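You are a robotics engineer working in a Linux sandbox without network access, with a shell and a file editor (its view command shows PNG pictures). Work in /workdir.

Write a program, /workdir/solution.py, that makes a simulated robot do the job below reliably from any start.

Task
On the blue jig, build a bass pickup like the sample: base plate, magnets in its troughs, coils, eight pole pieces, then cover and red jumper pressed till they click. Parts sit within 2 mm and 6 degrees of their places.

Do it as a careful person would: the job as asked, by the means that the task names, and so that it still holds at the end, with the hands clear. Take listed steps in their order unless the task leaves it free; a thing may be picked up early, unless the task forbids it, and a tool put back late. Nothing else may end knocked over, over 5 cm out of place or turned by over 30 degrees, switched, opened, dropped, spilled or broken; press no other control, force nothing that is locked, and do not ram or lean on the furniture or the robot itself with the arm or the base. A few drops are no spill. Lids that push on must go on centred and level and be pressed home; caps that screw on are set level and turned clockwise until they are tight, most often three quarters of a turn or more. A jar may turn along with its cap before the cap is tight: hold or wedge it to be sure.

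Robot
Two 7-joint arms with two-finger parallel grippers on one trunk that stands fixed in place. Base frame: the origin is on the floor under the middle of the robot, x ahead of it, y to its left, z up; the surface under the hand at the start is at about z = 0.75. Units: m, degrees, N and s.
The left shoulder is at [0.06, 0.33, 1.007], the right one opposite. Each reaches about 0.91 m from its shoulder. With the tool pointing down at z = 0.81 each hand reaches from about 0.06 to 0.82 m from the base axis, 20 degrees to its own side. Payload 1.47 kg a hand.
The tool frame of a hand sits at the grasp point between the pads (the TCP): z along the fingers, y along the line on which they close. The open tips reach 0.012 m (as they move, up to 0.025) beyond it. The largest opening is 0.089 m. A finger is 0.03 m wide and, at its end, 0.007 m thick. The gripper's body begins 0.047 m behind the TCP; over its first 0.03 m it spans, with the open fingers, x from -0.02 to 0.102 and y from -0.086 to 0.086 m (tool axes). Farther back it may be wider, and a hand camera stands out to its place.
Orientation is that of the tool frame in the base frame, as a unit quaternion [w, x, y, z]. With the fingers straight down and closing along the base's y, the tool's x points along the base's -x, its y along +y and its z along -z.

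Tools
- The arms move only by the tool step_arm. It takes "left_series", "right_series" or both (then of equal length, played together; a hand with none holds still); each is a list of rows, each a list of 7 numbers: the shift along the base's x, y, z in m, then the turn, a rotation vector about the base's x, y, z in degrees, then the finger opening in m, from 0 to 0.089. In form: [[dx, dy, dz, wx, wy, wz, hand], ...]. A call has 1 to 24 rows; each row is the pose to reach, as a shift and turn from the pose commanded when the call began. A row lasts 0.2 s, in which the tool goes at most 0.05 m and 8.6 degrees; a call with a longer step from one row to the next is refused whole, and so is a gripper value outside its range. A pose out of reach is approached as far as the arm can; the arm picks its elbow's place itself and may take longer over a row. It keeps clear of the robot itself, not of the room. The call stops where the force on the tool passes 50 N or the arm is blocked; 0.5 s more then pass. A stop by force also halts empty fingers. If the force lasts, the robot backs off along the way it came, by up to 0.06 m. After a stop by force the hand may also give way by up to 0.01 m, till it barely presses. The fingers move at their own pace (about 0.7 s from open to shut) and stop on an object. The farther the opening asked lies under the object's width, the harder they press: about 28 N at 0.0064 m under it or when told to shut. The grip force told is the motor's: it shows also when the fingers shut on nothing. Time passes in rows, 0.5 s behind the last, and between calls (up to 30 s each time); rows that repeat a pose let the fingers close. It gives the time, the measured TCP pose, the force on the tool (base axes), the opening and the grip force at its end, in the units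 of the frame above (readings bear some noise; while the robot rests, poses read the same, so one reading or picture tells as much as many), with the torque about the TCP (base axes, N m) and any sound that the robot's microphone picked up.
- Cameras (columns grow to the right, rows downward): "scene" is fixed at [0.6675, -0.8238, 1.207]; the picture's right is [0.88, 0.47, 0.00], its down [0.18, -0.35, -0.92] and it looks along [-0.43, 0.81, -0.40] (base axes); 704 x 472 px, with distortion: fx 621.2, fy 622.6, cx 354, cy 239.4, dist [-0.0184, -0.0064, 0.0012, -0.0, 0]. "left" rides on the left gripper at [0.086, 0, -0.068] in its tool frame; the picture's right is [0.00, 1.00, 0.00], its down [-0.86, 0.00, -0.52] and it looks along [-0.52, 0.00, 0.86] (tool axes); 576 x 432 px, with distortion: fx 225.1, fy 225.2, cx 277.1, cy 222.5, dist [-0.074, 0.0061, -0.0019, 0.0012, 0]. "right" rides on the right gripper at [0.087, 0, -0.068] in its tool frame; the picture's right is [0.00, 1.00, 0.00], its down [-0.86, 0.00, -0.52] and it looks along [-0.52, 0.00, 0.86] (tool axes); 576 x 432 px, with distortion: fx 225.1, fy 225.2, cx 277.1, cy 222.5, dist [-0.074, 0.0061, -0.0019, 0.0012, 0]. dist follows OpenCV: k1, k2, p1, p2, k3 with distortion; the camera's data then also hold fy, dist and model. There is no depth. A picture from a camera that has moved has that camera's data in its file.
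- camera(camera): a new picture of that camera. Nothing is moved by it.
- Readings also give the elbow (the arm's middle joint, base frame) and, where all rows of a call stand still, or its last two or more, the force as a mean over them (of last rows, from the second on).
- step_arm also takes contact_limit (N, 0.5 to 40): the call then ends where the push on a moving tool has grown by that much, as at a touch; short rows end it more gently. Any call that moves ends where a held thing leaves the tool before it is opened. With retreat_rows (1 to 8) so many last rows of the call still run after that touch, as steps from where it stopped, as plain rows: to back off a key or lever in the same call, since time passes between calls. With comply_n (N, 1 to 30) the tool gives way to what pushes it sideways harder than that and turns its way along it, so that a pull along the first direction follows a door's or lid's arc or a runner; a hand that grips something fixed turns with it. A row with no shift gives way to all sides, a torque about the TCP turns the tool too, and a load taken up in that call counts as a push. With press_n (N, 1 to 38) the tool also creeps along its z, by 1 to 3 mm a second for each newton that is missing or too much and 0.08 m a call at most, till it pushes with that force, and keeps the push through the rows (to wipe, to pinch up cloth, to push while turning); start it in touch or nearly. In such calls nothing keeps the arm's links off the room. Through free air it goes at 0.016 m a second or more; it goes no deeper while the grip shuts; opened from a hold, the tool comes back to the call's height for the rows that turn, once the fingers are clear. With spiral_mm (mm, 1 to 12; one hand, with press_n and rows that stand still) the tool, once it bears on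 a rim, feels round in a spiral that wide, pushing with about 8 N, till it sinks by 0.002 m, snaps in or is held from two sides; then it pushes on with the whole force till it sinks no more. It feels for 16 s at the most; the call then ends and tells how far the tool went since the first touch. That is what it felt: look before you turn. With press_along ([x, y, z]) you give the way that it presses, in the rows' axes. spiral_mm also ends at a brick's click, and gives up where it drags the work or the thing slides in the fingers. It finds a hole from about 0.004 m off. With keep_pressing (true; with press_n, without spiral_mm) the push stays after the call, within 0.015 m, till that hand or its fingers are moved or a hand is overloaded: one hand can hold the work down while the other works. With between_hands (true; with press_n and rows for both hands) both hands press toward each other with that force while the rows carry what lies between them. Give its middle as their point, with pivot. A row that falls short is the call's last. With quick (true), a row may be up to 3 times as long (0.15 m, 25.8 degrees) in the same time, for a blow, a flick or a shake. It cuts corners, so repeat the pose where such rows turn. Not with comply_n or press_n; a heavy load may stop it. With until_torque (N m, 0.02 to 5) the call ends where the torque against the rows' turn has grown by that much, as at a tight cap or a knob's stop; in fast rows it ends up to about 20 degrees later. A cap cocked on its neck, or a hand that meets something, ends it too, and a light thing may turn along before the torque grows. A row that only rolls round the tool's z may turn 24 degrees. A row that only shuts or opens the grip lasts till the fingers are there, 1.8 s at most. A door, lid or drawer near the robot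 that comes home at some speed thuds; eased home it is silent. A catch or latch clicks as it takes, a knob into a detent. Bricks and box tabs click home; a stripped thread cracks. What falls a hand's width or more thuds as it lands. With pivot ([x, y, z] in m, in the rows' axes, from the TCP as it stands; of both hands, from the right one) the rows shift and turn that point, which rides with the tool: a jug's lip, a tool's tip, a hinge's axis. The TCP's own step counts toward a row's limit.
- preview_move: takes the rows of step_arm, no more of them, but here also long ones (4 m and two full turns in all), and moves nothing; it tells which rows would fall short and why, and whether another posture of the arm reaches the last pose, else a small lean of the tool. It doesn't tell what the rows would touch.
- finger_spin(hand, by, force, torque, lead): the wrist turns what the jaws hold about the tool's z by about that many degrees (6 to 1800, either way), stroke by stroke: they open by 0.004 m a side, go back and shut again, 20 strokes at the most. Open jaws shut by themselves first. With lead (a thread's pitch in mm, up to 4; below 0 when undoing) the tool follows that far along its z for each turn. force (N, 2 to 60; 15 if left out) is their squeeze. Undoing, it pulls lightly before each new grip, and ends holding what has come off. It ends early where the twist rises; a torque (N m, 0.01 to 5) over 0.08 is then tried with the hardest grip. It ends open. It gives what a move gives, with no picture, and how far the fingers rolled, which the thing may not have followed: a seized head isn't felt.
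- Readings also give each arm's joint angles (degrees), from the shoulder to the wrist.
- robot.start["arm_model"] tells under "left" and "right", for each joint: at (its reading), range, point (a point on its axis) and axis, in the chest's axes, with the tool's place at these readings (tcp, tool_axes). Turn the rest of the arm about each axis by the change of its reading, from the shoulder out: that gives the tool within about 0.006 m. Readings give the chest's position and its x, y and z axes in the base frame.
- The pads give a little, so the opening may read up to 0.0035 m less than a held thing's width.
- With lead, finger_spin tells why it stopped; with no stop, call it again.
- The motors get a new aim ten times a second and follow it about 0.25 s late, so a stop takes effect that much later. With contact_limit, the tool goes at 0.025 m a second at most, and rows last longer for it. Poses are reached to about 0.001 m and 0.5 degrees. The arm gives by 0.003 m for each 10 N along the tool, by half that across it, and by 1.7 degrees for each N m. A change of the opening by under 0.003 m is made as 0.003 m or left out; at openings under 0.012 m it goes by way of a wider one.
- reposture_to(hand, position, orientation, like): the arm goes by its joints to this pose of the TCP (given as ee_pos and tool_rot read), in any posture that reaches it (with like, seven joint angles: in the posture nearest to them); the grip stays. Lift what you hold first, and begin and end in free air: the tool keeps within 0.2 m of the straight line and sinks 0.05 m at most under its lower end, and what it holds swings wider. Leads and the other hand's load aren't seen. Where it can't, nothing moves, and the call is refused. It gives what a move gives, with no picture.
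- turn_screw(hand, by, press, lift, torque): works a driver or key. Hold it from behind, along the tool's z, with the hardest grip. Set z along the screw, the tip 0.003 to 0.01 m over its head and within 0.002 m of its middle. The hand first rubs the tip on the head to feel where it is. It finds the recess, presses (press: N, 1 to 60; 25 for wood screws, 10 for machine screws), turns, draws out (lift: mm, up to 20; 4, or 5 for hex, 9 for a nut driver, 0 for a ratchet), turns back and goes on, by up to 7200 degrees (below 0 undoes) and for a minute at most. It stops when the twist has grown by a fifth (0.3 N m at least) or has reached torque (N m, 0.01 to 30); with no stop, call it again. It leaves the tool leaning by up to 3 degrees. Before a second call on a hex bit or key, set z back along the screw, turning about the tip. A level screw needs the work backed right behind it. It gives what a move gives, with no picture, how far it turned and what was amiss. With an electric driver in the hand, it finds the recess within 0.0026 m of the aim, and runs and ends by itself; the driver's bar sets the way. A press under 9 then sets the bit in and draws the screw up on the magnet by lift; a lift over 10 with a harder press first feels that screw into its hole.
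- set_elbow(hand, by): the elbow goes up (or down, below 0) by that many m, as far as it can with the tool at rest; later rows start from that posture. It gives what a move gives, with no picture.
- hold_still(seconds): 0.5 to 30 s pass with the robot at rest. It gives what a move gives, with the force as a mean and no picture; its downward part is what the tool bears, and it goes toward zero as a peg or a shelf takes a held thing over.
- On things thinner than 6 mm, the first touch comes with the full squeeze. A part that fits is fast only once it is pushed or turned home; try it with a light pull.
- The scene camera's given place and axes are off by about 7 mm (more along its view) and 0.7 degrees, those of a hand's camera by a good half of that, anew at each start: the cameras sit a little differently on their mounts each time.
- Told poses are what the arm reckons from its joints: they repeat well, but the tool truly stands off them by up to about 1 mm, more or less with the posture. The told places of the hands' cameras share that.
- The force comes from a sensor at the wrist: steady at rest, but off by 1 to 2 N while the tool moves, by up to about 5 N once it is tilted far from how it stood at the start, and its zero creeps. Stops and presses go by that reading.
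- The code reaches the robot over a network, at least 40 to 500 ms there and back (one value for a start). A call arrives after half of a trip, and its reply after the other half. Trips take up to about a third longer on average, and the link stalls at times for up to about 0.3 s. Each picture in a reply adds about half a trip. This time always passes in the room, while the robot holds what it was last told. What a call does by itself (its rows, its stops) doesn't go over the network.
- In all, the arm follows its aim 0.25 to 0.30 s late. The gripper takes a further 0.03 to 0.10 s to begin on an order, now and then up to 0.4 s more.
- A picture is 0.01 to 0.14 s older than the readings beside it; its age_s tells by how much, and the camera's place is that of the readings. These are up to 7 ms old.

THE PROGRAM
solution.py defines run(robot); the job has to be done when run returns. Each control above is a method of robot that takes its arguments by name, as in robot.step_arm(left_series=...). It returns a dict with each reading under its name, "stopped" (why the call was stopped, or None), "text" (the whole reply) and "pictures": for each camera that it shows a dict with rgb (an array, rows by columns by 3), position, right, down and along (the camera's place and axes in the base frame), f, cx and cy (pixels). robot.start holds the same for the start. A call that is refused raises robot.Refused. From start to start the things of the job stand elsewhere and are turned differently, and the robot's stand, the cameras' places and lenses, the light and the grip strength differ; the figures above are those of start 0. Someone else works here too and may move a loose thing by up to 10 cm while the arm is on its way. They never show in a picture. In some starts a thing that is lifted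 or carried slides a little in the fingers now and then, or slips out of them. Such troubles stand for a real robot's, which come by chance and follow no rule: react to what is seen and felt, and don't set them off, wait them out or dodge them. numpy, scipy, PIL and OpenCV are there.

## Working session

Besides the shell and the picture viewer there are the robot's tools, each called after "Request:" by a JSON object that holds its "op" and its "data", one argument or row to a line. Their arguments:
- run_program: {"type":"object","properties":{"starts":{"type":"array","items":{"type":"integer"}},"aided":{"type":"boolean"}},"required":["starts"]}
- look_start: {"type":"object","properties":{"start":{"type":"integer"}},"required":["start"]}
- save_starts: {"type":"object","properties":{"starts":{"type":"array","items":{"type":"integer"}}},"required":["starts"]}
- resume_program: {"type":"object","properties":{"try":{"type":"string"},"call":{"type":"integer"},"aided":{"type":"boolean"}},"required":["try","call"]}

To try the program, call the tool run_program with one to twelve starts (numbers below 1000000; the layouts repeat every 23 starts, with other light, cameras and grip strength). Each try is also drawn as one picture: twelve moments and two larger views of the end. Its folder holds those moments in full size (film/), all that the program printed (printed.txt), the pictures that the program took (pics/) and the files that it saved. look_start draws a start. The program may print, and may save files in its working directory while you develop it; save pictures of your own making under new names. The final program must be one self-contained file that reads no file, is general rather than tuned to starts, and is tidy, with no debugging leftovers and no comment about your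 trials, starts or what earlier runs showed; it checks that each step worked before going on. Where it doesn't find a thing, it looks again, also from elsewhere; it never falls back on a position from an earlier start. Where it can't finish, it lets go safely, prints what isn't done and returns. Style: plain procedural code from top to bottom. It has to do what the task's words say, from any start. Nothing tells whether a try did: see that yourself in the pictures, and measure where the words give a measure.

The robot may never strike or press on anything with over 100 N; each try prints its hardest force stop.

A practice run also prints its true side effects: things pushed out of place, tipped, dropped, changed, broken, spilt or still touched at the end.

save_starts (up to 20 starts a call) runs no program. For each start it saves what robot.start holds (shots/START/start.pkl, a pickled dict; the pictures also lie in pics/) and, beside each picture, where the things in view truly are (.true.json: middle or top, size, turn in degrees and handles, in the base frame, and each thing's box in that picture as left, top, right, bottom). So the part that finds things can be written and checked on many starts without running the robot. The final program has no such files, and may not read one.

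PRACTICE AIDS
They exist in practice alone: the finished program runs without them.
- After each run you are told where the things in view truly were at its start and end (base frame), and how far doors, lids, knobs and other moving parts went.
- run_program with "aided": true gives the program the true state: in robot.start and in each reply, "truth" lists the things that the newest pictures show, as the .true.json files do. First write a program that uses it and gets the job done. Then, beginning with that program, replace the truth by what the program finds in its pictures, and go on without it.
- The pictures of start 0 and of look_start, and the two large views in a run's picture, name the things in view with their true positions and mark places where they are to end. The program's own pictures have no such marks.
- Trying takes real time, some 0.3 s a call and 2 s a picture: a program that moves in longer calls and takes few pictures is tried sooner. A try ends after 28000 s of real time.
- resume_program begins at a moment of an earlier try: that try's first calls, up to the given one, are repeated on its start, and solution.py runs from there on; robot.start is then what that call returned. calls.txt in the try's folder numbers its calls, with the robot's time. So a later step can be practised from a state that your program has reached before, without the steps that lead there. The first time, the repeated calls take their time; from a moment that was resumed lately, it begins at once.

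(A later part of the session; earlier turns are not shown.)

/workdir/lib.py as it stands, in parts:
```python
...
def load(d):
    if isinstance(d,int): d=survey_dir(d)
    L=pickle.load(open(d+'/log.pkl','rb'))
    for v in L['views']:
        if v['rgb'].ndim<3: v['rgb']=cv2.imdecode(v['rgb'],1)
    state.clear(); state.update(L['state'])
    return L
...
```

```bash
cd /workdir && cat src/g_act.py src/h_main.py; cat tr.sh ed.py lib.py sv.py; ls runs
```

```text
# ---------------------------------------------------------------- picking up, setting down and seating

def settle(hand, goal):
    """Goes to a pose close by and takes out what the arm misses it by."""
    move(hand, goal, rest=2)
    for _ in range(2):
        miss = goal[:3, 3] - measured(hand)[:3, 3]
        if 0.45 * MM < norm(miss[:2]) < 0.003:
            move(hand, shifted(state["aim"][hand], 0.6 * miss), rest=1)


def lower(hand, height, limit=4):
    """Feels straight down to a height of the TCP. Returns how far above it the hand ended."""
    start = state["aim"][hand]
    drop = measured(hand)[2, 3] - height
    depths = np.r_[np.arange(0, drop - 0.007, 0.004)[1:], np.arange(max(drop - 0.007, MM), drop, MM), drop]
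    play(hand, [shifted(start, -UP * depth) for depth in depths], contact_limit=limit)
    return measured(hand)[2, 3] - height


def rise(hand, by):
    return move(hand, drawn_in(hand, shifted(state["aim"][hand], UP * by)), step=0.01)


def press(hand, force, poses=None):
    """Pushes down with a force, standing still or moving through some poses."""
    play(hand, poses or [state["aim"][hand]] * 8, press_n=force, press_along=[0, 0, -1])
    state["aim"][hand] = measured(hand)


def wiggle(hand, goal, reach):
    """Slides a held part to and fro round its place under a light push, so that it drops in."""
    path = [(0, 0), (1, 0), (-1, 0), (-1, 0.45), (1, 0.45), (1, -0.45), (-1, -0.45), (0, 0)]
    centre = shifted(goal, UP * (state["aim"][hand][2, 3] - goal[2, 3]))
    along = np.cross(centre[:3, 1], UP)
    stops = [shifted(centre, reach * (x * along + y * centre[:3, 1])) for x, y in path]
    poses = [pose for start, end in zip(stops, stops[1:]) for pose in rows_between(hand, start, end, 0.51 * reach)]
    press(hand, 4, stops[:1] * 2 + poses + stops[-1:] * 2)


def holding(hand, width):
    return width - 0.004 < finger_gap(hand) < width + 0.003


def let_go(hand, width):
    set_fingers(hand, max(width + 0.0035, 0.0125))
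    rise(hand, 0.022)


def pick(plan, part, pose):
    """Takes a part after a last look at it. Returns the tool's pose on the part, or None if the hand does not have it."""
    hand, width, flat = plan["hand"], plan["width"], slant(pose) < 1
    hover = shifted(pose @ plan["take"], UP * (part["size"][2] + (0.022 if part is PLATE else 0.009)))
    if travel(hand, drawn_in(hand, hover), plan["gap"]):
        return None
    tilt = 0.01 if flat else 0.5
    seen, share = fit(part["outline"], [take_view(hand)], pose, (1.5, 1.5, 0.2, tilt, tilt, 0.01 if part["round"] else 1.5), (5, 3, 2, 2))
    if share < (0.15 if part is LYING_POLE else 0.45) or apart(seen, pose) > 0.005:
        return None
    goal = seen @ plan["take"]
    move(hand, drawn_in(hand, shifted(goal, UP * (hover[2, 3] - goal[2, 3] - 0.004))))
    if flat and (part is PLATE or (part is MAGNET and pose[2, 3] < TABLE + 0.003)):
        above_touch = lowest(goal, plan["gap"]) - seen[2, 3]
        if lower(hand, goal[2, 3] - above_touch - 0.004, limit=3) > 0.0065:
            return None
        goal[2, 3] = measured(hand)[2, 3] + above_touch
        move(hand, shifted(state["aim"][hand], UP * (above_touch + 0.0002)))
    elif lower(hand, goal[2, 3]) > 0.002:
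        return None
    set_fingers(hand, 0.0)
    miss = inverse(goal) @ measured(hand)
    if not holding(hand, width) or rise(hand, 0.012) or not holding(hand, width):
        return None
    return plan["grip"] @ frame(miss[0, 3], 0, miss[2, 3], pitch=turn_between(np.eye(4), miss)[1])


def set_down(hand, put, width):
    """Carries a part to a free spot and leaves it there."""
    if not travel(hand, drawn_in(hand, shifted(put, UP * 0.012)), below=0.004):
        move(hand, shifted(put, UP * 0.008))
        lower(hand, put[2, 3] - 0.003, limit=3)
    let_go(hand, width)


def sight_jig(view, landmarks, blockers):
    """Where a view shows the jig, moved as far as the landmarks on it have shifted."""
    jig, _ = fit(JIG["outline"], [view], state["jig"][view["hand"]], (1.5, 1.5, 0.4, 0.15, 0.15, 0.4), (4, 3, 2), blockers)
    return jig if landmarks is None else fit(landmarks, [view], jig, (0.7, 0.7, 0.01, 0.01, 0.01, 0.5), (4, 3, 2), blockers)[0]


def line_up(job, hand, grip):
    """Looks at the held part and at its place in one picture. Returns the tool's pose for that place."""
    part, view = job["part"], take_view(hand)
    expected, turn = view["tool"] @ inverse(grip), 0.02 if part["round"] else 1
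    held, share = fit(part["outline"], [view], expected, (2, 0.5, 0.4 if part["round"] else 1.2, 0.3 * turn, 3 * turn, 0.6 * turn))
    if norm(turn_between(expected, held)) < 1.5 and abs(held[2, 3] - expected[2, 3]) < 0.0016:
        held, share = fit(part["outline"], [view], expected, (0.7, 0.4, 0.3, 0.1 * turn, 0.15 * turn, 0.4 * turn), (4, 3, 2))
    held = held if share > 0.4 else expected
    jig = sight_jig(view, job["landmarks"], [body(part, held, 0.002)])
    return level(jig, jig[2, 3]) @ job["place"] @ inverse(held) @ view["tool"]


def seat(job, hand, grip):
    """Brings a held part over its place and feels it in. Returns whether it went down.

    Where the fingertips let it enter only a little, it is first set on the edge, to feel it drop from there.
    """
    width, entry = job["part"]["size"][1], job["entry"]
    goal = state["jig"][hand] @ job["place"] @ grip
    if travel(hand, drawn_in(hand, shifted(goal, UP * job["hover"])), below=job["floor"]):
        return False
    state["heard"] = ""
    for reach in (0.0016, 0.0024, 0.0034):
        goal = line_up(job, hand, grip)
        if apart(goal, measured(hand)) > 0.003 or norm(turn_between(measured(hand), goal)) > 1.5:
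            move(hand, shifted(goal, UP * job["hover"]), rest=2)
            goal = line_up(job, hand, grip)
        bottom = goal[2, 3] + max(0, state["jig"][hand][2, 3] + JIG_TOP + job["clear"] - lowest(goal, width - 0.002))
        edge_height = goal[2, 3] + entry
        aside = state["jig"][hand][:3, 1] * np.sign(job["place"][1, 3]) * 0.002 * (edge_height - bottom < 0.0035)
        settle(hand, shifted(goal, UP * (entry + 0.0025) + aside))
        centre = shifted(state["aim"][hand], -aside)
        lower(hand, bottom - 0.002)
        enough = measured(hand)[2, 3] - 0.0007 if aside.any() else bottom + min(0.45 * (edge_height - bottom), 0.004 if job["force"] else 0.003)
        if holding(hand, width) and measured(hand)[2, 3] > enough:
            wiggle(hand, centre, reach)
        if not holding(hand, width):
            return False
        if measured(hand)[2, 3] < enough:
            if job["force"]:
                press(hand, job["force"])
            return True
        move(hand, shifted(state["aim"][hand], UP * (goal[2, 3] + job["hover"] - state["aim"][hand][2, 3])), step=0.01, rest=2)
    return False


def views_of_jig(hand, landmarks=None):
    """Two views of the work, their cameras' places corrected by where they show it."""
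    jig = state["jig"][hand]
    return [{**view, "told": jig @ inverse(sight_jig(view, landmarks, ())) @ view["told"]}
            for view in look_at(hand, apply(jig, [0, 0, 0.02]))]


def sighted(part, place, views):
    """A part's pose on the jig if the views show it lying level in its place, else None."""
    expected, turn = state["jig"][views[0]["hand"]] @ place, 0.01 if part["round"] else 2
    pose, share = fit(part["outline"], views, expected, (2, 2, 2, turn / 2, turn, turn), (5, 3, 2, 2))
    miss = inverse(expected) @ pose
    roll, pitch, yaw = np.abs(turn_between(np.eye(4), miss))
    good = share > 0.4 and norm(miss[:2, 3]) < 0.0022 and abs(miss[2, 3]) < 0.0022 and roll < 3 and pitch < 1.3 and yaw < 3
    return place @ level(miss, 0) if good else None


def placed(job, hand):
    """Checks a part that the hand has just left. Returns its pose on the jig, or None if it is not in its place."""
    part, place = job["part"], job["place"]
    if part is POLE:
        mouth = apply(state["jig"][hand] @ place, (circle(1.5) + 15 * UP) * MM)
        return place if mean_at([take_view(hand)], mouth, lambda view: colours(view)[..., 2]) > 50 else None
    return sighted(part, place, views_of_jig(hand))


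def note_fitted(part, place):
    """Enters a part among the things that stay where they are."""
    pose = state["bench"] @ place
    state["fixtures"].append((part, pose, place[2, 3] + part["size"][2]))
    if part is PLATE:
        pins = [(x, y) for x in (-0.0415, 0.0415) for y in (-0.0115, 0.0115)] + [TERMINAL[:2]]
        state["fixtures"] += [(PIN, pose @ frame(x, y), place[2, 3] + 0.012) for x, y in pins]


def install(job):
    """Finds a part, moves it until a hand can take it well, and puts it in its place. Returns its pose on the jig, or None."""
    kinds, hint = job["kinds"], None
    job["part"] = kinds[0]
    job["grips"] = final_grips(job)
    for _ in range(6):
        found = locate(kinds, hint)
        if found is None:
            return None
        part, pose = found
        plan, hint = choose(job, part, pose), pose[:3, 3]
        if plan is None:
            return None
        hand, width = plan["hand"], plan["width"]
        grip = pick(plan, part, pose)
        if grip is None:
            let_go(hand, plan["gap"] - 0.0035)
            continue
        if plan["put"] is not None:
            set_down(hand, plan["put"], width)
        elif seat(job, hand, grip):
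            let_go(hand, width)
            place = placed(job, hand)
            if place is not None:
                note_fitted(part, place)
                return place
            hint = (state["bench"] @ job["place"])[:3, 3]
            continue
        elif holding(hand, width):
            aside = best_put(job, part, plan, state["aim"][hand], free_spots(part, hint))
            set_down(hand, pose @ plan["take"] if aside is None else aside[1], width)
        hint = level(measured(hand) @ inverse(grip))[:3, 3]
    return None


# ---------------------------------------------------------------- the job

def begin(robot):
    start = robot.start
    state.update(robot=robot, reading=start, heard="", busy=None, fixtures=[], jig={})
    state["shoulder"] = {hand: np.add(start["chest position"], start["arm_model"][hand]["point"][0]) for hand in HANDS}
    state["aim"] = {hand: measured(hand) for hand in HANDS}
    state["gap"] = {hand: OPEN for hand in HANDS}
    state["mount"] = {hand: np.eye(4) for hand in HANDS}
    state["gain"] = {hand: np.ones(3, np.float32) for hand in HANDS}
    state["heights"] = np.full(plan_grid(frame(), *BENCH, CELL).shape[:2], CLUTTER)


def prepare():
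    """Finds the jig, calibrates both hands on it and looks over the bench. Returns whether that worked."""
    jig = state["bench"] = find_jig()
    if jig is None:
        return False
    for hand in HANDS:
        park(hand)
    for hand in HANDS:
        state["jig"][hand], share = calibrate(hand, jig)
    survey()
    state["fixtures"] = [(PIN, jig @ frame(side * 0.056, -side * 0.013), 0.025) for side in (-1, 1)]
    for _, pose in search(SAMPLE, state["survey"], jig, *BENCH, least=0.3)[:1]:
        state["fixtures"] += [(SAMPLE, pose @ frame(along), 0.035) for along in (-0.02, 0.02)]
    return True


def step(kinds, place, landmarks, floor, entry, clear=0.0, hover=None, force=0, **more):
    """One part to be fitted. Heights in mm: the fingertips hold it `floor` above its underside and stay `clear` above the jig;
    it begins to engage `entry` above its place."""
    return {"kinds": kinds, "place": place, "landmarks": landmarks, "floor": floor * MM, "entry": entry * MM, "clear": clear * MM,
            "hover": (hover or entry + 4) * MM, "force": force, **more}


def build():
    plate = install(step([PLATE], frame(z=JIG_TOP), None, floor=0, entry=8))
    if plate is None:
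        return "the base plate"
    landmarks = carried(plate, PLATE["outline"])
    for y in (11.25, -11.25):
        if install(step([MAGNET], plate @ frame(0, y * MM, 2 * MM), landmarks, floor=1.6, entry=2, clear=4, hover=13)) is None:
            return "the magnets"
    coils = []
    for y, floor, clear in ((11.5, 2, 7), (-11.5, 9.6, 20)):
        coils.append(install(step([COIL], plate @ frame(0, y * MM, 7 * MM), landmarks, floor=floor, entry=5, clear=clear, hover=16)))
        if coils[-1] is None:
            return "the coils"
    for coil in coils:
        for k, (x, _) in enumerate(BORES):
            marks = np.vstack([rim(box(45, 10.5), 13, WHITER), *(rim(circle(5.1, *bore), 13, -WHITER) for bore in BORES[k:])])
            if install(step([POLE, LYING_POLE], coil @ frame(x * MM), carried(coil, marks), floor=8, entry=13, clear=20, hover=21)) is None:
                return "the pole pieces"
    views = views_of_jig(state["busy"])
    coils = [coil if (seen := sighted(COIL, coil, views)) is None else seen for coil in coils]
    if install(step([COVER], level((coils[0] + coils[1]) / 2, JIG_TOP + 4 * MM), None, floor=5, entry=16, clear=4, hover=25, force=30)) is None:
        return "the cover"
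    if install(step([JUMPER, LYING_JUMPER], plate @ frame(*TERMINAL), landmarks, floor=5, entry=9, clear=4, hover=22, force=25, offset=0.008)) is None:
        return "the red jumper"
    return None


def run(robot):
    begin(robot)
    missing = build() if prepare() else "the jig"
    print("not done:", missing)
#!/bin/sh
# tr.sh RUN [from to] : the main lines of a trace
awk -v a="${2:-0}" -v b="${3:-99999}" '$1>=a && $1<=b' /workdir/runs/$1/trace.txt | grep -E "${4:-PLAN|PLAY|PLACED|seat|pick |SURVEY|inspect|posture}" | grep -v "fit pick" | cut -c1-${5:-150}
def sub(path, old, new, count=1):
    s=open('/workdir/'+path).read()
    assert old in s, (path, old)
    open('/workdir/'+path,'w').write(s.replace(old,new,count))
def redef(path, name, text):
    """replace a top-level function"""
    import re
    s=open('/workdir/'+path).read()
    m=re.search(r'^def %s\(.*?(?=^\S|\Z)'%name, s, re.S|re.M) 
    m=re.search(r'^def %s\(.*?\n(?=\n\n|\Z)'%name, s, re.S|re.M)
    assert m, name
    open('/workdir/'+path,'w').write(s[:m.start()]+text.strip('\n')+'\n'+s[m.end():] if text.strip() else s[:m.start()]+s[m.end()+2:])
"""dev helpers: exec the src parts into this module's globals"""
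import glob, pickle, json, os, sys, time
PARTS = sorted(glob.glob('/workdir/src/*.py'))
for _p in PARTS:
    exec(compile(open(_p).read(), _p, 'exec'), globals())
from mont import mont
def survey_dir(k):
    for r in ('009','010','011'):
        d=f'/workdir/runs/{r}_start{k}'
        if os.path.exists(d+'/log.pkl'): return d
def load(d):
    if isinstance(d,int): d=survey_dir(d)
    L=pickle.load(open(d+'/log.pkl','rb'))
    for v in L['views']:
        if v['rgb'].ndim<3: v['rgb']=cv2.imdecode(v['rgb'],1)
    state.clear(); state.update(L['state'])
    return L
def truths(L, last=True):
    """merge: list of dicts"""
    out=[]
    for T in (L['truth'][::-1] if last else L['truth']):
        for t in T or []:
            pass
    return out
def save(name,img):
    cv2.imwrite('/workdir/v/'+name+'.png', np.clip(img,0,255).astype(np.uint8)[...,::-1] if img.ndim==3 else np.clip(img,0,255).astype(np.uint8))
def all_truth(L):
    """things over all pictures of a log, latest position wins for unique names"""
    out=[]
    for T in L['truth']:
        for t in T or []:
            same=[o for o in out if o['name']==t['name'] and np.linalg.norm(np.subtract(o['centre'],t['centre']))<0.004]
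            if not same: out.append(t)
    return out
def jig_grid(jig, a0,a1,b0,b1,cell,z):
    a,b=np.meshgrid(np.arange(a0,a1,cell),np.arange(b1,b0,-cell))
    return apply(jig,np.stack([a,b,np.full_like(a,z)],-1))
def mosaic(views, grid):
    best=np.full(grid.shape[:2],1e9); img=np.zeros(grid.shape,np.float32)
    for v in views:
        im,seen=from_above(v,grid)
        eye=camera_pose(v)[:3,3]
        d=norm(grid-eye); cost=d*d/(eye[2]-grid[...,2])
        ok=seen&(cost<best)
        img[ok]=im[ok]; best[ok]=cost[ok]
    return img,best
def crop(v, point, half=24, scale=4, draw=None):
    px=project(v,np.array([point]))[0]
    M=np.array([[scale,0,scale*(half-px[0])],[0,scale,scale*(half-px[1])]],float)
    im=cv2.warpAffine(np.clip(colours(v),0,255).astype(np.uint8)[...,::-1],M,(2*half*scale,2*half*scale),flags=cv2.INTER_CUBIC)
    for pts,col in draw or []:
        for q in pts:
            q=M@np.r_[q,1]; cv2.circle(im,(int(round(q[0])),int(round(q[1]))),1,col,-1)
    return im
def near_views(views,point,n):
    p=np.array([point]); c=[(norm(camera_pose(v)[:3,3]-p[0]),i) for i,v in enumerate(views) if visible(v,p)[0]]
    return [views[i] for d,i in sorted(c)[:n]]
def draw_fit(v, outline, pose, im, M, col):
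    P=carried(pose,outline); eye=camera_pose(v)[:3,3]
    one,other=(np.sum(P[:,k:k+3]*(eye-P[:,:3]),-1)>0 for k in (9,12))
    keep=(one!=other)&visible(v,P[:,:3])
    for q in project(v,P[keep,:3]):
        q=M@np.r_[q,1]; cv2.circle(im,(int(round(q[0]*8)),int(round(q[1]*8))),7,col,-1,cv2.LINE_AA,3)
def shot(L, n, scale=1.0, centre=(277,222), size=(576,432), fits=True):
    v=L['views'][n]
    if len(centre)==3: centre=project(v,np.array([centre]))[0]
    M=np.array([[scale,0,size[0]/2-scale*centre[0]],[0,scale,size[1]/2-scale*centre[1]]],float)
    im=cv2.warpAffine(v['rgb'][...,::-1].copy(),M,size,flags=cv2.INTER_CUBIC)
    if fits:
        for k,(who,ns,outline,p0,p1,sh) in enumerate([f for f in L.get('fits',[]) if n in f[1] and f[0]!='<genexpr>']):
            draw_fit(v,outline,p1,im,M,[(0,255,0),(255,0,255),(0,255,255)][k%3])
    cv2.putText(im,'%d %s'%(n,v.get('tag','')),(4,14),0,0.5,(255,255,255),1)
    return im
"""sv.py RUN cols scale [cx,cy,w,h] [nofit] n n n -> v/a.png"""
from lib import *
a=sys.argv[1:]; L=load('runs/'+a.pop(0)); cols=int(a.pop(0)); scale=float(a.pop(0))
c=(277,222); size=(int(576*min(scale,1)),int(432*min(scale,1))); fits=True
if ',' in a[0]:
    q=list(map(float,a.pop(0).split(','))); c=q[:-2]; size=(int(q[-2]),int(q[-1]))
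if a[0]=='nofit': a.pop(0); fits=False
mont([shot(L,int(n),scale,c,size,fits) for n in a],cols,'v/a.png')
003_start5
004_start0
005_start0
006_start0
007_start0
008_start0
009_start0
009_start6
010_start1
010_start10
010_start11
010_start12
010_start2
010_start3
010_start4
010_start5
010_start7
010_start8
010_start9
011_start13
011_start14
011_start15
011_start16
011_start17
011_start18
011_start19
011_start20
011_start21
011_start22
012_start0
013_start0
013_start11
014_start0
014_start11
014_start2
014_start9
015_start0
016_start0
016_start11
016_start15
016_start17
016_start2
016_start9
```

```bash
cd /workdir && python3 - <<'E'
import pickle
for r in ('016_start0','016_start2'):
    L=pickle.load(open(f'runs/{r}/log.pkl','rb'))
    for keys,t in L['texts']:
        print('-----',r); print(t[:900])
    print(keys)
    break
E
grep -n "SNAP" runs/016_start0/trace.txt | tr '\n' ';'
```

```text
----- 016_start0
time: 14.5
left_ee_pos: [0.3303, 0.5305, 0.9871]
left_tool_rot: [-0.002, 0.95, 0.313, 0.0]
left_force: [0.1, 0.2, 0.0]
left_mean force: [-0.24, 0.62, -0.23]
left_wrist_torque: [-0.03, 0.02, 0.0]
left_finger_gap: 0.0888
left_grip_force: 0.1
left_joint angles: [5.1, -33.6, -34.9, 138.4, -19.7, 71.3, 18.1]
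left_elbow: [-0.0631, 0.3712, 1.275]
right_ee_pos: [0.4798, -0.2698, 1.047]
right_tool_rot: [-0.001, 0.971, 0.002, 0.241]
right_force: [-0.2, 0.4, -0.1]
right_mean force: [-0.21, 0.4, 0.01]
right_wrist_torque: [-0.09, -0.01, -0.05]
right_finger_gap: 0.0888
right_grip_force: 0.1
right_joint angles: [26.2, -31.6, -14.4, 141.9, -19.4, 42.7, 23.2]
right_elbow: [-0.033, -0.39, 1.2831]
left joints allow a turn about the tool's z of: [250.0, -180.0]
chest position: [-0.0, -0.0001, 1.0069]
chest axes: [[1.0, 0.0, 0.0], [0.0, 1.0, 0.0], [0.0, 0.0, 1.0]]
----- 016_start0
time: 50.4
left_ee_pos: [0.4634, -0.0447, 0.7924]
left_tool_rot: [0.001, 0.93, -0.368, -0.001]
left_force: [0.1, 0.2, 0.3]
left_wrist_torque: [0.01, 0.03, 0.01]
left_finger_gap: 0.0196
left_grip_force: 0.1
left_joint angles: [15.5, 32.6, 30.2, 108.0, -22.2, 45.4, 14.5]
left_elbow: [0.242, 0.252, 1.229]
right_ee_pos: [0.3303, -0.5303, 0.9872]
right_tool_rot: [0.001, 0.949, -0.315, 0.0]
right_force: [-0.2, 0.0, -0.2]
right_wrist_torque: [-0.02, -0.03, 0.0]
right_finger_gap: 0.0888
right_grip_force: 0.0
right_joint angles: [5.1, -33.7, -34.8, 138.4, -19.6, 71.3, 18.3]
right_elbow: [-0.0629, -0.3709, 1.275]
left joints allow a turn about the tool's z of: [210.0, -210.0]
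chest position: [-0.0, -0.0001, 1.0069]
chest axes: [[1.0, 0.0, 0.0], [0.0, 1.0, 0.0], [0.0, 0.0, 1.0]]
stopped in row 8 (left hand): the force on the tool changed by as much as was asked; the commanded pose now lies on the r
----- 016_start0
time: 264.4
left_ee_pos: [0.4325, 0.134, 0.7898]
left_tool_rot: [-0.001, 0.719, 0.695, 0.001]
left_force: [0.0, 0.0, -0.3]
left_wrist_torque: [0.0, 0.03, 0.02]
left_finger_gap: 0.0187
left_grip_force: 0.0
left_joint angles: [5.7, 10.1, 21.6, 138.9, -7.3, 31.9, 121.2]
left_elbow: [0.157, 0.3009, 1.2868]
right_ee_pos: [0.3295, -0.5304, 0.9869]
right_tool_rot: [0.001, 0.95, -0.312, -0.001]
right_force: [-0.1, 0.0, -0.2]
right_wrist_torque: [0.0, -0.03, -0.01]
right_finger_gap: 0.0888
right_grip_force: 0.0
right_joint angles: [100.1, 34.3, -143.8, 138.4, 20.4, 71.7, -19.0]
right_elbow: [0.0679, -0.1959, 1.2731]
left joints allow a turn about the tool's z of: [330.0, -60.0]
chest position: [-0.0, -0.0001, 1.0069]
chest axes: [[1.0, 0.0, 0.0], [0.0, 1.0, 0.0], [0.0, 0.0, 1.0]]
----- 016_start0
time: 288.9
left_ee_pos: [0.4771, -0.0473, 0.7983]
left_tool_rot: [0.004, 0.709, -0.705, 0.005]
left_force: [0.7, 0.6, 2.8]
left_mean force: [0.63, 0.62, 2.79]
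left_wrist_torque: [-0.14, -0.04, 0.04]
left_finger_gap: 0.01
left_grip_force: 27.6
left_joint angles: [3.5, 38.9, 44.3, 104.7, -34.2, 50.0, -25.7]
left_elbow: [0.2711, 0.2801, 1.211]
right_ee_pos: [0.3295, -0.5303, 0.9869]
right_tool_rot: [0.001, 0.95, -0.312, -0.001]
right_force: [-0.1, 0.2, 0.0]
right_mean force: [0.02, 0.21, -0.14]
right_wrist_torque: [-0.03, -0.02, -0.01]
right_finger_gap: 0.0888
right_grip_force: 0.1
right_joint angles: [100.1, 34.3, -143.8, 138.4, 20.4, 71.7, -19.1]
right_elbow: [0.0679, -0.1959, 1.2731]
left joints allow a turn about the tool's z of: [160.0, -260.0]
chest position: [-0.0, -0.0001, 1.0069]
chest axes: [[1.0, 0.0, 0.0], [0.0, 1.0, 0.0], [0.0, 0.0, 1.0]]
----- 016_start0
time: 864.8
left_ee_pos: [0.3297, 0.53, 0.9867]
left_tool_rot: [0.0, 0.95, 0.312, -0.001]
left_force: [-0.4, 0.0, -0.2]
left_wrist_torque: [-0.02, -0.03, 0.03]
left_finger_gap: 0.0132
left_grip_force: 0.1
left_joint angles: [-33.3, -27.0, -2.8, 139.2, -1.4, 67.8, 1.1]
left_elbow: [-0.0141, 0.285, 1.292]
right_ee_pos: [0.4649, -0.045, 0.8051]
right_tool_rot: [-0.002, 0.704, 0.71, -0.002]
right_force: [0.1, -0.1, -0.5]
right_wrist_torque: [0.02, 0.0, -0.03]
right_finger_gap: 0.0516
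right_grip_force: 0.0
right_joint angles: [45.8, 18.9, -11.0, 122.0, 5.8, 39.8, -59.6]
right_elbow: [0.1671, -0.2339, 1.2671]
right joints allow a turn about the tool's z of: [270.0, -160.0]
chest position: [-0.0, -0.0, 1.0069]
chest axes: [[1.0, 0.0, 0.0], [0.0, 1.0, 0.0], [0.0, 0.0, 1.0]]
----- 016_start0
time: 926.0
left_ee_pos: [0.3294, 0.5299, 0.987]
left_tool_rot: [-0.001, 0.95, 0.313, -0.001]
left_force: [-0.4, 0.1, -0.2]
left_wrist_torque: [-0.05, -0.04, 0.04]
left_finger_gap: 0.0888
left_grip_force: 0.2
left_joint angles: [-19.0, -28.0, -15.0, 139.1, -7.8, 68.4, 7.1]
left_elbow: [-0.0318, 0.313, 1.2888]
right_ee_pos: [0.3783, 0.0422, 0.8393]
right_tool_rot: [0.095, 0.706, 0.695, -0.094]
right_force: [0.4, -0.2, -0.3]
right_wrist_torque: [0.0, 0.04, -0.05]
right_finger_gap: 0.0
right_grip_force: 23.1
right_joint angles: [2.6, 38.2, 60.7, 106.5, -41.8, 74.2, -8.5]
right_elbow: [0.2592, -0.275, 1.221]
right joints allow a turn about the tool's z of: [200.0, -180.0]
chest position: [-0.0, -0.0, 1.0069]
chest axes: [[1.0, 0.0, 0.0], [0.0, 1.0, 0.0], [0.0, 0.0, 1.0]]
heard: thud
stopped in row 13 (right hand): the held thing left the tool; the commanded pose is now the measured one
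----- 016_start0
time: 927.8
left_ee_pos: [0.3294, 0.5299, 0.987]
left_tool_rot: [-0.001, 0.95, 0.313, -0.002]
left_force: [-0.4, 0.0, -0.3]
left_mean force: [-0.37, 0.12, -0.24]
left_wrist_torque: [-0.03, -0.03, 0.03]
left_finger_gap: 0.0888
left_grip_force: 0.0
left_joint angles: [-19.0, -28.0, -15.0, 139.1, -7.7, 68.5, 7.0]
left_elbow: [-0.0321, 0.3131, 1.29]
right_ee_pos: [0.3781, 0.0423, 0.8392]
right_tool_rot: [0.095, 0.705, 0.696, -0.093]
right_force: [0.2, -0.1, -0.1]
right_mean force: [0.13, -0.06, -0.21]
right_wrist_torque: [-0.02, 0.02, -0.04]
right_finger_gap: 0.0149
right_grip_force: 0.0
right_joint angles: [2.6, 38.2, 60.7, 106.6, -41.8, 74.1, -8.5]
right_elbow: [0.2592, -0.275, 1.221]
right joints allow a turn about the tool's z of: [200.0, -180.0]
chest position: [-0.0, -0.0, 1.0069]
chest axes: [[1.0, 0.0, 0.0], [0.0, 1.0, 0.0], [0.0, 0.0, 1.0]]
heard: thud
['stopped', 'text', 'time', 'left_ee_pos', 'left_tool_rot', 'left_force', 'left_mean force', 'left_wrist_torque', 'left_finger_gap', 'left_grip_force', 'left_joint angles', 'left_elbow', 'right_ee_pos', 'right_tool_rot', 'right_force', 'right_mean force', 'right_wrist_torque', 'right_finger_gap', 'right_grip_force', 'right_joint angles', 'right_elbow', "right joints allow a turn about the tool's z of", 'chest position', 'chest axes', 'heard', 'truth', 'pictures']
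4: 144 v27 SNAP 0 call 66;23: 247 v47 SNAP 1 call 119;53: 312 v54 SNAP 2 call 150;73: 357 v60 SNAP 3 call 173;93: 399 v66 SNAP 4 call 196;113: 451 v72 SNAP 5 call 220;130: 496 v77 SNAP 6 call 239;148: 544 v82 SNAP 7 call 260;168: 590 v87 SNAP 8 call 279;185: 627 v92 SNAP 9 call 298;204: 678 v97 SNAP 10 call 319;222: 726 v102 SNAP 11 call 340;242: 771 v107 SNAP 12 call 359;262: 817 v112 SNAP 13 call 378;287: 872 v120 SNAP 14 call 407;
```

```bash
cd /workdir && awk '/SNAP 13 /{f=1} f' runs/016_start0/trace.txt | grep -v posture | grep -v "fit \|refine" | cut -c1-260 | head -50; cat runs/016_start0/printed.txt | tail; ls runs/016_start0
```

```text
 817 v112 SNAP 13 call 378
 830 v116 inspect cover [ 459. -203.  750.] [458.5 -203.8 749.4|0.0 -0.0 68.2]
 830 v116 PLAN right direct tilt 0 skew 0 clash 0.0 
 839 v117   lower left -0.59  z 777.60 F [ 0.1  0.2 -0.1]
 843 v117 pick True [0.1 -0.0 0.4|0.0 0.1 -0.0] gap 48.4 F [-0.1  0.  -0.2]
 846 v118   goal z 797.75 [-0.5 0.5 0.2|0.0 -0.0 -0.1]
 851 v118   settle [0.5 0.4 0.2|0.2 0.1 0.1]
 852 v118   lower left 18.15 touch z 813.90 F [ 0.2 -0.1  0. ]
 858 v118   wiggle 0.0016 z 799.80 [0.1 0.1 17.5|0.2 -0.0 -0.4]
 860 v118   PLAY right {'press_n': 30, 'press_along': [0, 0, -1]} None at [465.3 -44.5 798.4] F [-12.4  -8.8  30.6] 
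 860 v118 seat True
 865 v118   PLAY right  fell short at [464.9 -45.  805.1] F [ 0.1 -0.1 -0.5] 
 872 v120 PLACED cover [0.8 1.3 0.0|0.0 0.0 -0.4]
 872 v120 SNAP 14 call 407
 898 v124 inspect red jumper [314.  75. 750.] lying [314.6 73.8 753.2|0.0 0.0 -106.3]
 898 v124 PLAN right raise tilt 55 skew 0 clash 0.0 [-87. -80.  29.]
 919 v125   lower left -0.24  z 780.90 F [-0.7  0.5 -0.4]
 923 v125 pick True [0.1 0.0 0.3|0.0 -0.3 0.0] gap 12.0 F [-0.7  0.6 -0.6]
 926 v125   PLAY right  stopped in row 13 (right hand): the held thing left the tool; the commanded pose is now th at [378.3  42.2 839.3] F [ 0.4 -0.2 -0.3] heard: thud
 928 v125   PLAY right  None at [378.1  42.3 839.2] F [ 0.2 -0.1 -0.1] heard: thud
 944 v127 inspect red jumper [378.  21. 750.] None
 980 v135 inspect red jumper [ 570. -120.  750.] lying [576.2 -119.7 756.3|-0.0 0.0 155.8]
 980 v135 PLAN right fetch tilt 10 skew 0 clash 13.0 [101.  96.  29.]
 988 v136 pick False None gap 23.6 F [-0.1  0.  -0.2]
1001 v138 inspect red jumper [ 576. -120.  756.] None
1026 v144 inspect red jumper [596.   4. 750.] None
1072 v158 SURVEY {'wide': False}
1090 v160 inspect red jumper [712. 186. 750.] None
1095 v162 inspect red jumper [714. 189. 750.] None
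1101 v164 inspect red jumper [597.   3. 750.] None
1176 v188 SURVEY {'wide': True}
1199 v190 inspect red jumper [596.   3. 750.] None
1212 v192 inspect red jumper [ 576. -122.  750.] None
1225 v194 inspect red jumper [596.   4. 750.] None
not done: the red jumper
real 1118 cpu 80 views 195
calls.txt
film
film.png
log.pkl
pics
printed.txt
solution.py
trace.txt
```

```bash
cd /workdir && python3 - <<'E'
import pickle, json
L=pickle.load(open('runs/016_start0/log.pkl','rb'))
for n in (119,120,121,122,126,127):
    print(n, L['views'][n]['time'])
    for t in L['truth'][n] or []:
        print('   ', {k:v for k,v in t.items() if k not in('box',)})
    if n==120: break
E
cat shots/0/pics/000_scene.true.json | head -c 2500; tail -5 runs/016_start0/calls.txt; sed -n 395,408p runs/016_start0/calls.txt | cut -c1-250
```

```text
119 869.1
    {'name': 'base plate', 'centre': [0.465, -0.045, 0.772], 'size': [0.13, 0.05, 0.012], 'yaw': -90.0, 'tilt': 0, 'foot_top_z': [0.766, 0.778]}
    {'name': 'magnet bar', 'centre': [0.477, -0.045, 0.77], 'size': [0.076, 0.01, 0.005], 'yaw': 90.0, 'tilt': 0, 'foot_top_z': [0.768, 0.773]}
    {'name': 'wound coil', 'centre': [0.454, -0.045, 0.779], 'size': [0.09, 0.021, 0.013], 'yaw': 90.0, 'tilt': 0, 'foot_top_z': [0.773, 0.786]}
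    {'name': 'magnet bar', 'centre': [0.455, -0.045, 0.77], 'size': [0.076, 0.01, 0.005], 'yaw': -90.0, 'tilt': 0, 'foot_top_z': [0.768, 0.773]}
    {'name': 'wound coil', 'centre': [0.476, -0.045, 0.779], 'size': [0.09, 0.021, 0.013], 'yaw': 91.0, 'tilt': 0, 'foot_top_z': [0.773, 0.786]}
    {'name': 'pole piece', 'centre': [0.454, -0.035, 0.782], 'size': [0.01, 0.01, 0.018], 'yaw': -92.0, 'tilt': 0, 'foot_top_z': [0.773, 0.791]}
    {'name': 'pole piece', 'centre': [0.476, -0.016, 0.782], 'size': [0.01, 0.01, 0.018], 'yaw': 122.0, 'tilt': 0, 'foot_top_z': [0.773, 0.791]}
    {'name': 'pole piece', 'centre': [0.476, -0.054, 0.782], 'size': [0.01, 0.01, 0.018], 'yaw': 120.0, 'tilt': 0, 'foot_top_z': [0.773, 0.791]}
    {'name': 'pole piece', 'centre': [0.476, -0.035, 0.782], 'size': [0.01, 0.01, 0.018], 'yaw': 61.0, 'tilt': 0, 'foot_top_z': [0.773, 0.791]}
    {'name': 'pole piece', 'centre': [0.454, -0.054, 0.782], 'size': [0.01, 0.01, 0.018], 'yaw': -79.0, 'tilt': 0, 'foot_top_z': [0.773, 0.791]}
    {'name': 'pole piece', 'centre': [0.454, -0.073, 0.782], 'size': [0.01, 0.01, 0.018], 'yaw': -79.0, 'tilt': 0, 'foot_top_z': [0.773, 0.791]}
    {'name': 'pole piece', 'centre': [0.477, -0.073, 0.782], 'size': [0.01, 0.01, 0.018], 'yaw': -109.0, 'tilt': 0, 'foot_top_z': [0.773, 0.791]}
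    {'name': 'pole piece', 'centre': [0.454, -0.016, 0.782], 'size': [0.01, 0.01, 0.018], 'yaw': -56.0, 'tilt': 0, 'foot_top_z': [0.773, 0.791]}
    {'name': 'pickup cover', 'centre': [0.465, -0.045, 0.78], 'size': [0.096, 0.048, 0.018], 'yaw': -90.0, 'tilt': 0, 'foot_top_z': [0.771, 0.788]}
    {'name': 'red jumper', 'centre': [0.312, 0.076, 0.756], 'size': [0.012, 0.012, 0.015], 'yaw': 75.0, 'tilt': 90, 'foot_top_z': [0.75, 0.762]}
    {'name': 'blue jig', 'centre': [0.465, -0.045, 0.762], 'size': [0.16, 0.08, 0.024], 'yaw': -90.0, 'tilt': 0, 'foot_top_z': [0.75, 0.774]}
120 871.7
    {'name': 'base plate', 'centre': [0.465, -0.045, 0.772], 'size': [0.13, 0.05, 0.012], 'yaw': -90.0, 'tilt': 0, 'foot_top_z': [0.766, 0.778]}
    {'name': 'magnet bar', 'centre': [0.477, -0.045, 0.77], 'size': [0.076, 0.01, 0.005], 'yaw': 90.0, 'tilt': 0, 'foot_top_z': [0.768, 0.773]}
    {'name': 'wound coil', 'centre': [0.454, -0.045, 0.779], 'size': [0.09, 0.021, 0.013], 'yaw': 90.0, 'tilt': 0, 'foot_top_z': [0.773, 0.786]}
    {'name': 'magnet bar', 'centre': [0.455, -0.045, 0.77], 'size': [0.076, 0.01, 0.005], 'yaw': -90.0, 'tilt': 0, 'foot_top_z': [0.768, 0.773]}
    {'name': 'wound coil', 'centre': [0.476, -0.045, 0.779], 'size': [0.09, 0.021, 0.013], 'yaw': 91.0, 'tilt': 0, 'foot_top_z': [0.773, 0.786]}
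    {'name': 'pole piece', 'centre': [0.454, -0.035, 0.782], 'size': [0.01, 0.01, 0.018], 'yaw': -92.0, 'tilt': 0, 'foot_top_z': [0.773, 0.791]}
    {'name': 'pole piece', 'centre': [0.476, -0.016, 0.782], 'size': [0.01, 0.01, 0.018], 'yaw': 122.0, 'tilt': 0, 'foot_top_z': [0.773, 0.791]}
    {'name': 'pole piece', 'centre': [0.476, -0.054, 0.782], 'size': [0.01, 0.01, 0.018], 'yaw': 120.0, 'tilt': 0, 'foot_top_z': [0.773, 0.791]}
    {'name': 'pole piece', 'centre': [0.476, -0.035, 0.782], 'size': [0.01, 0.01, 0.018], 'yaw': 61.0, 'tilt': 0, 'foot_top_z': [0.773, 0.791]}
    {'name': 'pole piece', 'centre': [0.454, -0.054, 0.782], 'size': [0.01, 0.01, 0.018], 'yaw': -79.0, 'tilt': 0, 'foot_top_z': [0.773, 0.791]}
    {'name': 'pole piece', 'centre': [0.454, -0.073, 0.782], 'size': [0.01, 0.01, 0.018], 'yaw': -79.0, 'tilt': 0, 'foot_top_z': [0.773, 0.791]}
    {'name': 'pole piece', 'centre': [0.477, -0.073, 0.782], 'size': [0.01, 0.01, 0.018], 'yaw': -109.0, 'tilt': 0, 'foot_top_z': [0.773, 0.791]}
    {'name': 'pole piece', 'centre': [0.454, -0.016, 0.782], 'size': [0.01, 0.01, 0.018], 'yaw': -56.0, 'tilt': 0, 'foot_top_z': [0.773, 0.791]}
    {'name': 'pickup cover', 'centre': [0.465, -0.045, 0.78], 'size': [0.096, 0.048, 0.018], 'yaw': -90.0, 'tilt': 0, 'foot_top_z': [0.771, 0.788]}
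    {'name': 'red jumper', 'centre': [0.312, 0.076, 0.756], 'size': [0.012, 0.012, 0.015], 'yaw': 75.0, 'tilt': 90, 'foot_top_z': [0.75, 0.762]}
    {'name': 'blue jig', 'centre': [0.465, -0.045, 0.762], 'size': [0.16, 0.08, 0.024], 'yaw': -90.0, 'tilt': 0, 'foot_top_z': [0.75, 0.774]}
{"time_s": 0.0, "things": [{"name": "base plate", "centre": [0.387, 0.413, 0.756], "size": [0.13, 0.05, 0.012], "yaw": 81.0, "tilt": 0, "foot_top_z": [0.75, 0.762], "box": [481, 189, 529, 215]}, {"name": "magnet bar", "centre": [0.432, 0.135, 0.764], "size": [0.076, 0.01, 0.005], "yaw": -92.0, "tilt": 0, "foot_top_z": [0.762, 0.767], "box": [479, 240, 499, 260]}, {"name": "wound coil", "centre": [0.527, 0.298, 0.756], "size": [0.09, 0.021, 0.013], "yaw": -78.0, "tilt": 0, "foot_top_z": [0.75, 0.763], "box": [557, 219, 571, 244]}, {"name": "magnet bar", "centre": [0.384, 0.134, 0.764], "size": [0.076, 0.01, 0.005], "yaw": -87.0, "tilt": 0, "foot_top_z": [0.762, 0.767], "box": [454, 235, 471, 255]}, {"name": "wound coil", "centre": [0.425, 0.241, 0.756], "size": [0.09, 0.021, 0.013], "yaw": -176.0, "tilt": 0, "foot_top_z": [0.75, 0.763], "box": [476, 223, 527, 241]}, {"name": "pole piece", "centre": [0.305, -0.096, 0.759], "size": [0.01, 0.01, 0.018], "yaw": 104.0, "tilt": 0, "foot_top_z": [0.75, 0.768], "box": [359, 288, 365, 301]}, {"name": "pole piece", "centre": [0.361, -0.374, 0.759], "size": [0.01, 0.01, 0.018], "yaw": -117.0, "tilt": 0, "foot_top_z": [0.75, 0.768], "box": [288, 406, 298, 424]}, {"name": "pole piece", "centre": [0.391, 0.06, 0.759], "size": [0.01, 0.01, 0.018], "yaw": -154.0, "tilt": 0, "foot_top_z": [0.75, 0.768], "box": [448, 259, 454, 271]}, {"name": "pole piece", "centre": [0.652, -0.154, 0.759], "size": [0.01, 0.01, 0.018], "yaw": -129.0, "tilt": 0, "foot_top_z":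 [0.75, 0.768], "box": [595, 373, 606, 389]}, {"name": "pole piece", "centre": [0.39, -0.129, 0.759], "size": [0.01, 0.01, 0.018], "yaw": 106.0, "tilt": 0, "foot_top_z": [0.75, 0.768], "box": [402, 311, 409, 325]}, {"name": "pole piece", "centre": [0.539, -0.091, 0.759], "size": [0.01, 0.01, 0.018], "yaw": 91.0, "tilt": 0, "foot_top_z": [0.75, 0.768], "box": [515, 325, 523, 339]}, {"name": "pole piece", "centre": [0.356, 0.063, 0.759], "size": [0.01, 0.01, 0.018], "yaw": -21.0, "tilt": 0, "foot_top_z": [0.75, 0.768], "box": [429, 254, 436, 266]}, {"name": "pole piece", "centre": [0.543, -0.037, 0.759], "size": [0.01, 0.01, 0.018], "yaw": 125.0, "tilt": 0, "foot_top_z": [0.75, 0.768], "box": [527, 307, 535, 320]}, {"name": "pickup cover", "centre": [0.46, -0.204, 0.759], "size": [0.096, 0.048, 0.018], "yaw": -112.0, "tilt": 0, "foot_top_z": [0.75, 0.768], "box": [392, 333, 473, 390]}, {"name": "red jumper", "centre": [0.312, 0.076, 0.756], "size": [0.012, 0.012, 0.015], "ya574 1217.5 s step_arm
575 1222.3 s step_arm
576 1222.8 s camera
577 1225.0 s step_arm
578 1225.4 s camera
395 847.9 s step_arm
396 849.3 s step_arm
397 850.7 s step_arm
398 852.1 s step_arm
399 858.0 s step_arm
400 860.5 s step_arm
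401 863.0 s step_arm
402 864.8 s step_arm
403 866.1 s step_arm
404 869.1 s step_arm
405 869.5 s camera
406 871.7 s step_arm
407 872.1 s camera
408 879.4 s step_arm
```

View /workdir/runs/016_start0/film.png

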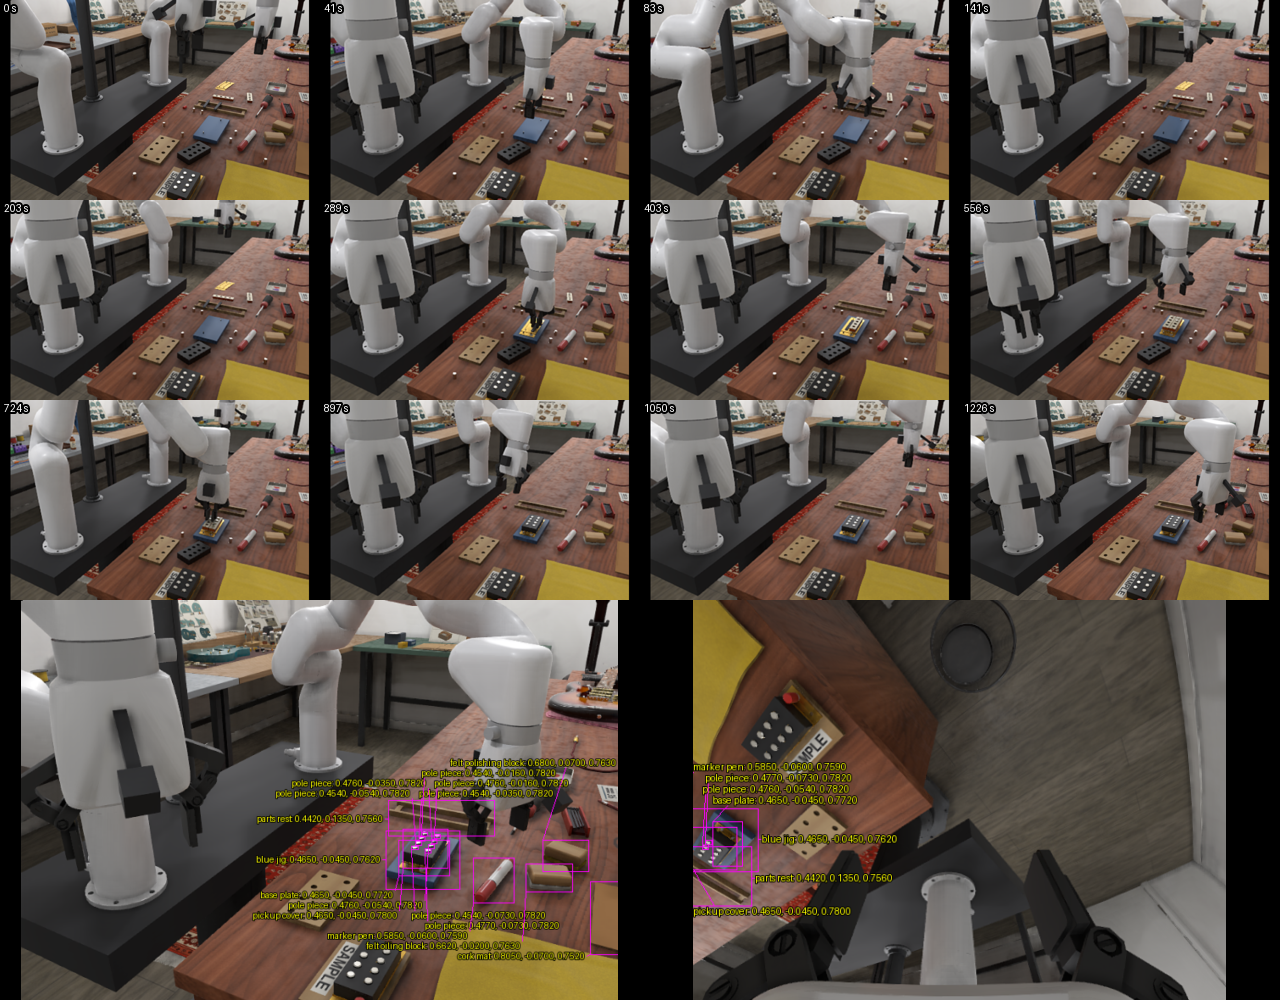

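```bash
cd /workdir && cat > solution.py <<'E'
import numpy as np
def show(tag, r, truth=False):
    print(tag, "t", r["time"], "pos", r["right_ee_pos"], "F", r["right_force"], "T", r["right_wrist_torque"], "gap", r["right_finger_gap"], "grip", r["right_grip_force"], "heard", r.get("heard"), "stop", r["stopped"], [l for l in r["text"].splitlines()[20:] if "chest" not in l and "allow" not in l][:4])
def cover(robot):
    r = robot.camera(camera="scene")
    print("   ", [(t["name"], t["centre"], t["foot_top_z"]) for t in r.get("truth", []) if t["name"] in ("pickup cover", "base plate")])
def run(robot):
    show("start", robot.start); cover(robot)
    still = lambda g, n=8: [[0,0,0,0,0,0,g]]*n
    for f in (12, 22, 30, 38):
        show("press %d" % f, robot.step_arm(right_series=still(0.0, 12), press_n=f, press_along=[0,0,-1]))
        show("  after", robot.step_arm(right_series=still(0.0, 3)))
    cover(robot)
    show("open", robot.step_arm(right_series=still(0.06, 4)))
    show("up", robot.step_arm(right_series=[[0,0,0.01*k,0,0,0,0.06] for k in range(1,5)]+[[0,0,0.04,0,0,0,0.06]]*2))
    cover(robot)
    show("shut", robot.step_arm(right_series=still(0.02, 4)))
    show("touch", robot.step_arm(right_series=[[0,0,-0.002*k,0,0,0,0.02] for k in range(1,24)], contact_limit=3))
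    for f in (15, 25, 38):
        show("top press %d" % f, robot.step_arm(right_series=still(0.02, 12), press_n=f, press_along=[0,0,-1]))
    show("up", robot.step_arm(right_series=[[0,0,0.01*k,0,0,0,0.02] for k in range(1,3)]+[[0,0,0.02,0,0,0,0.02]]*2))
    cover(robot)
E
```

```text
(no output)
```

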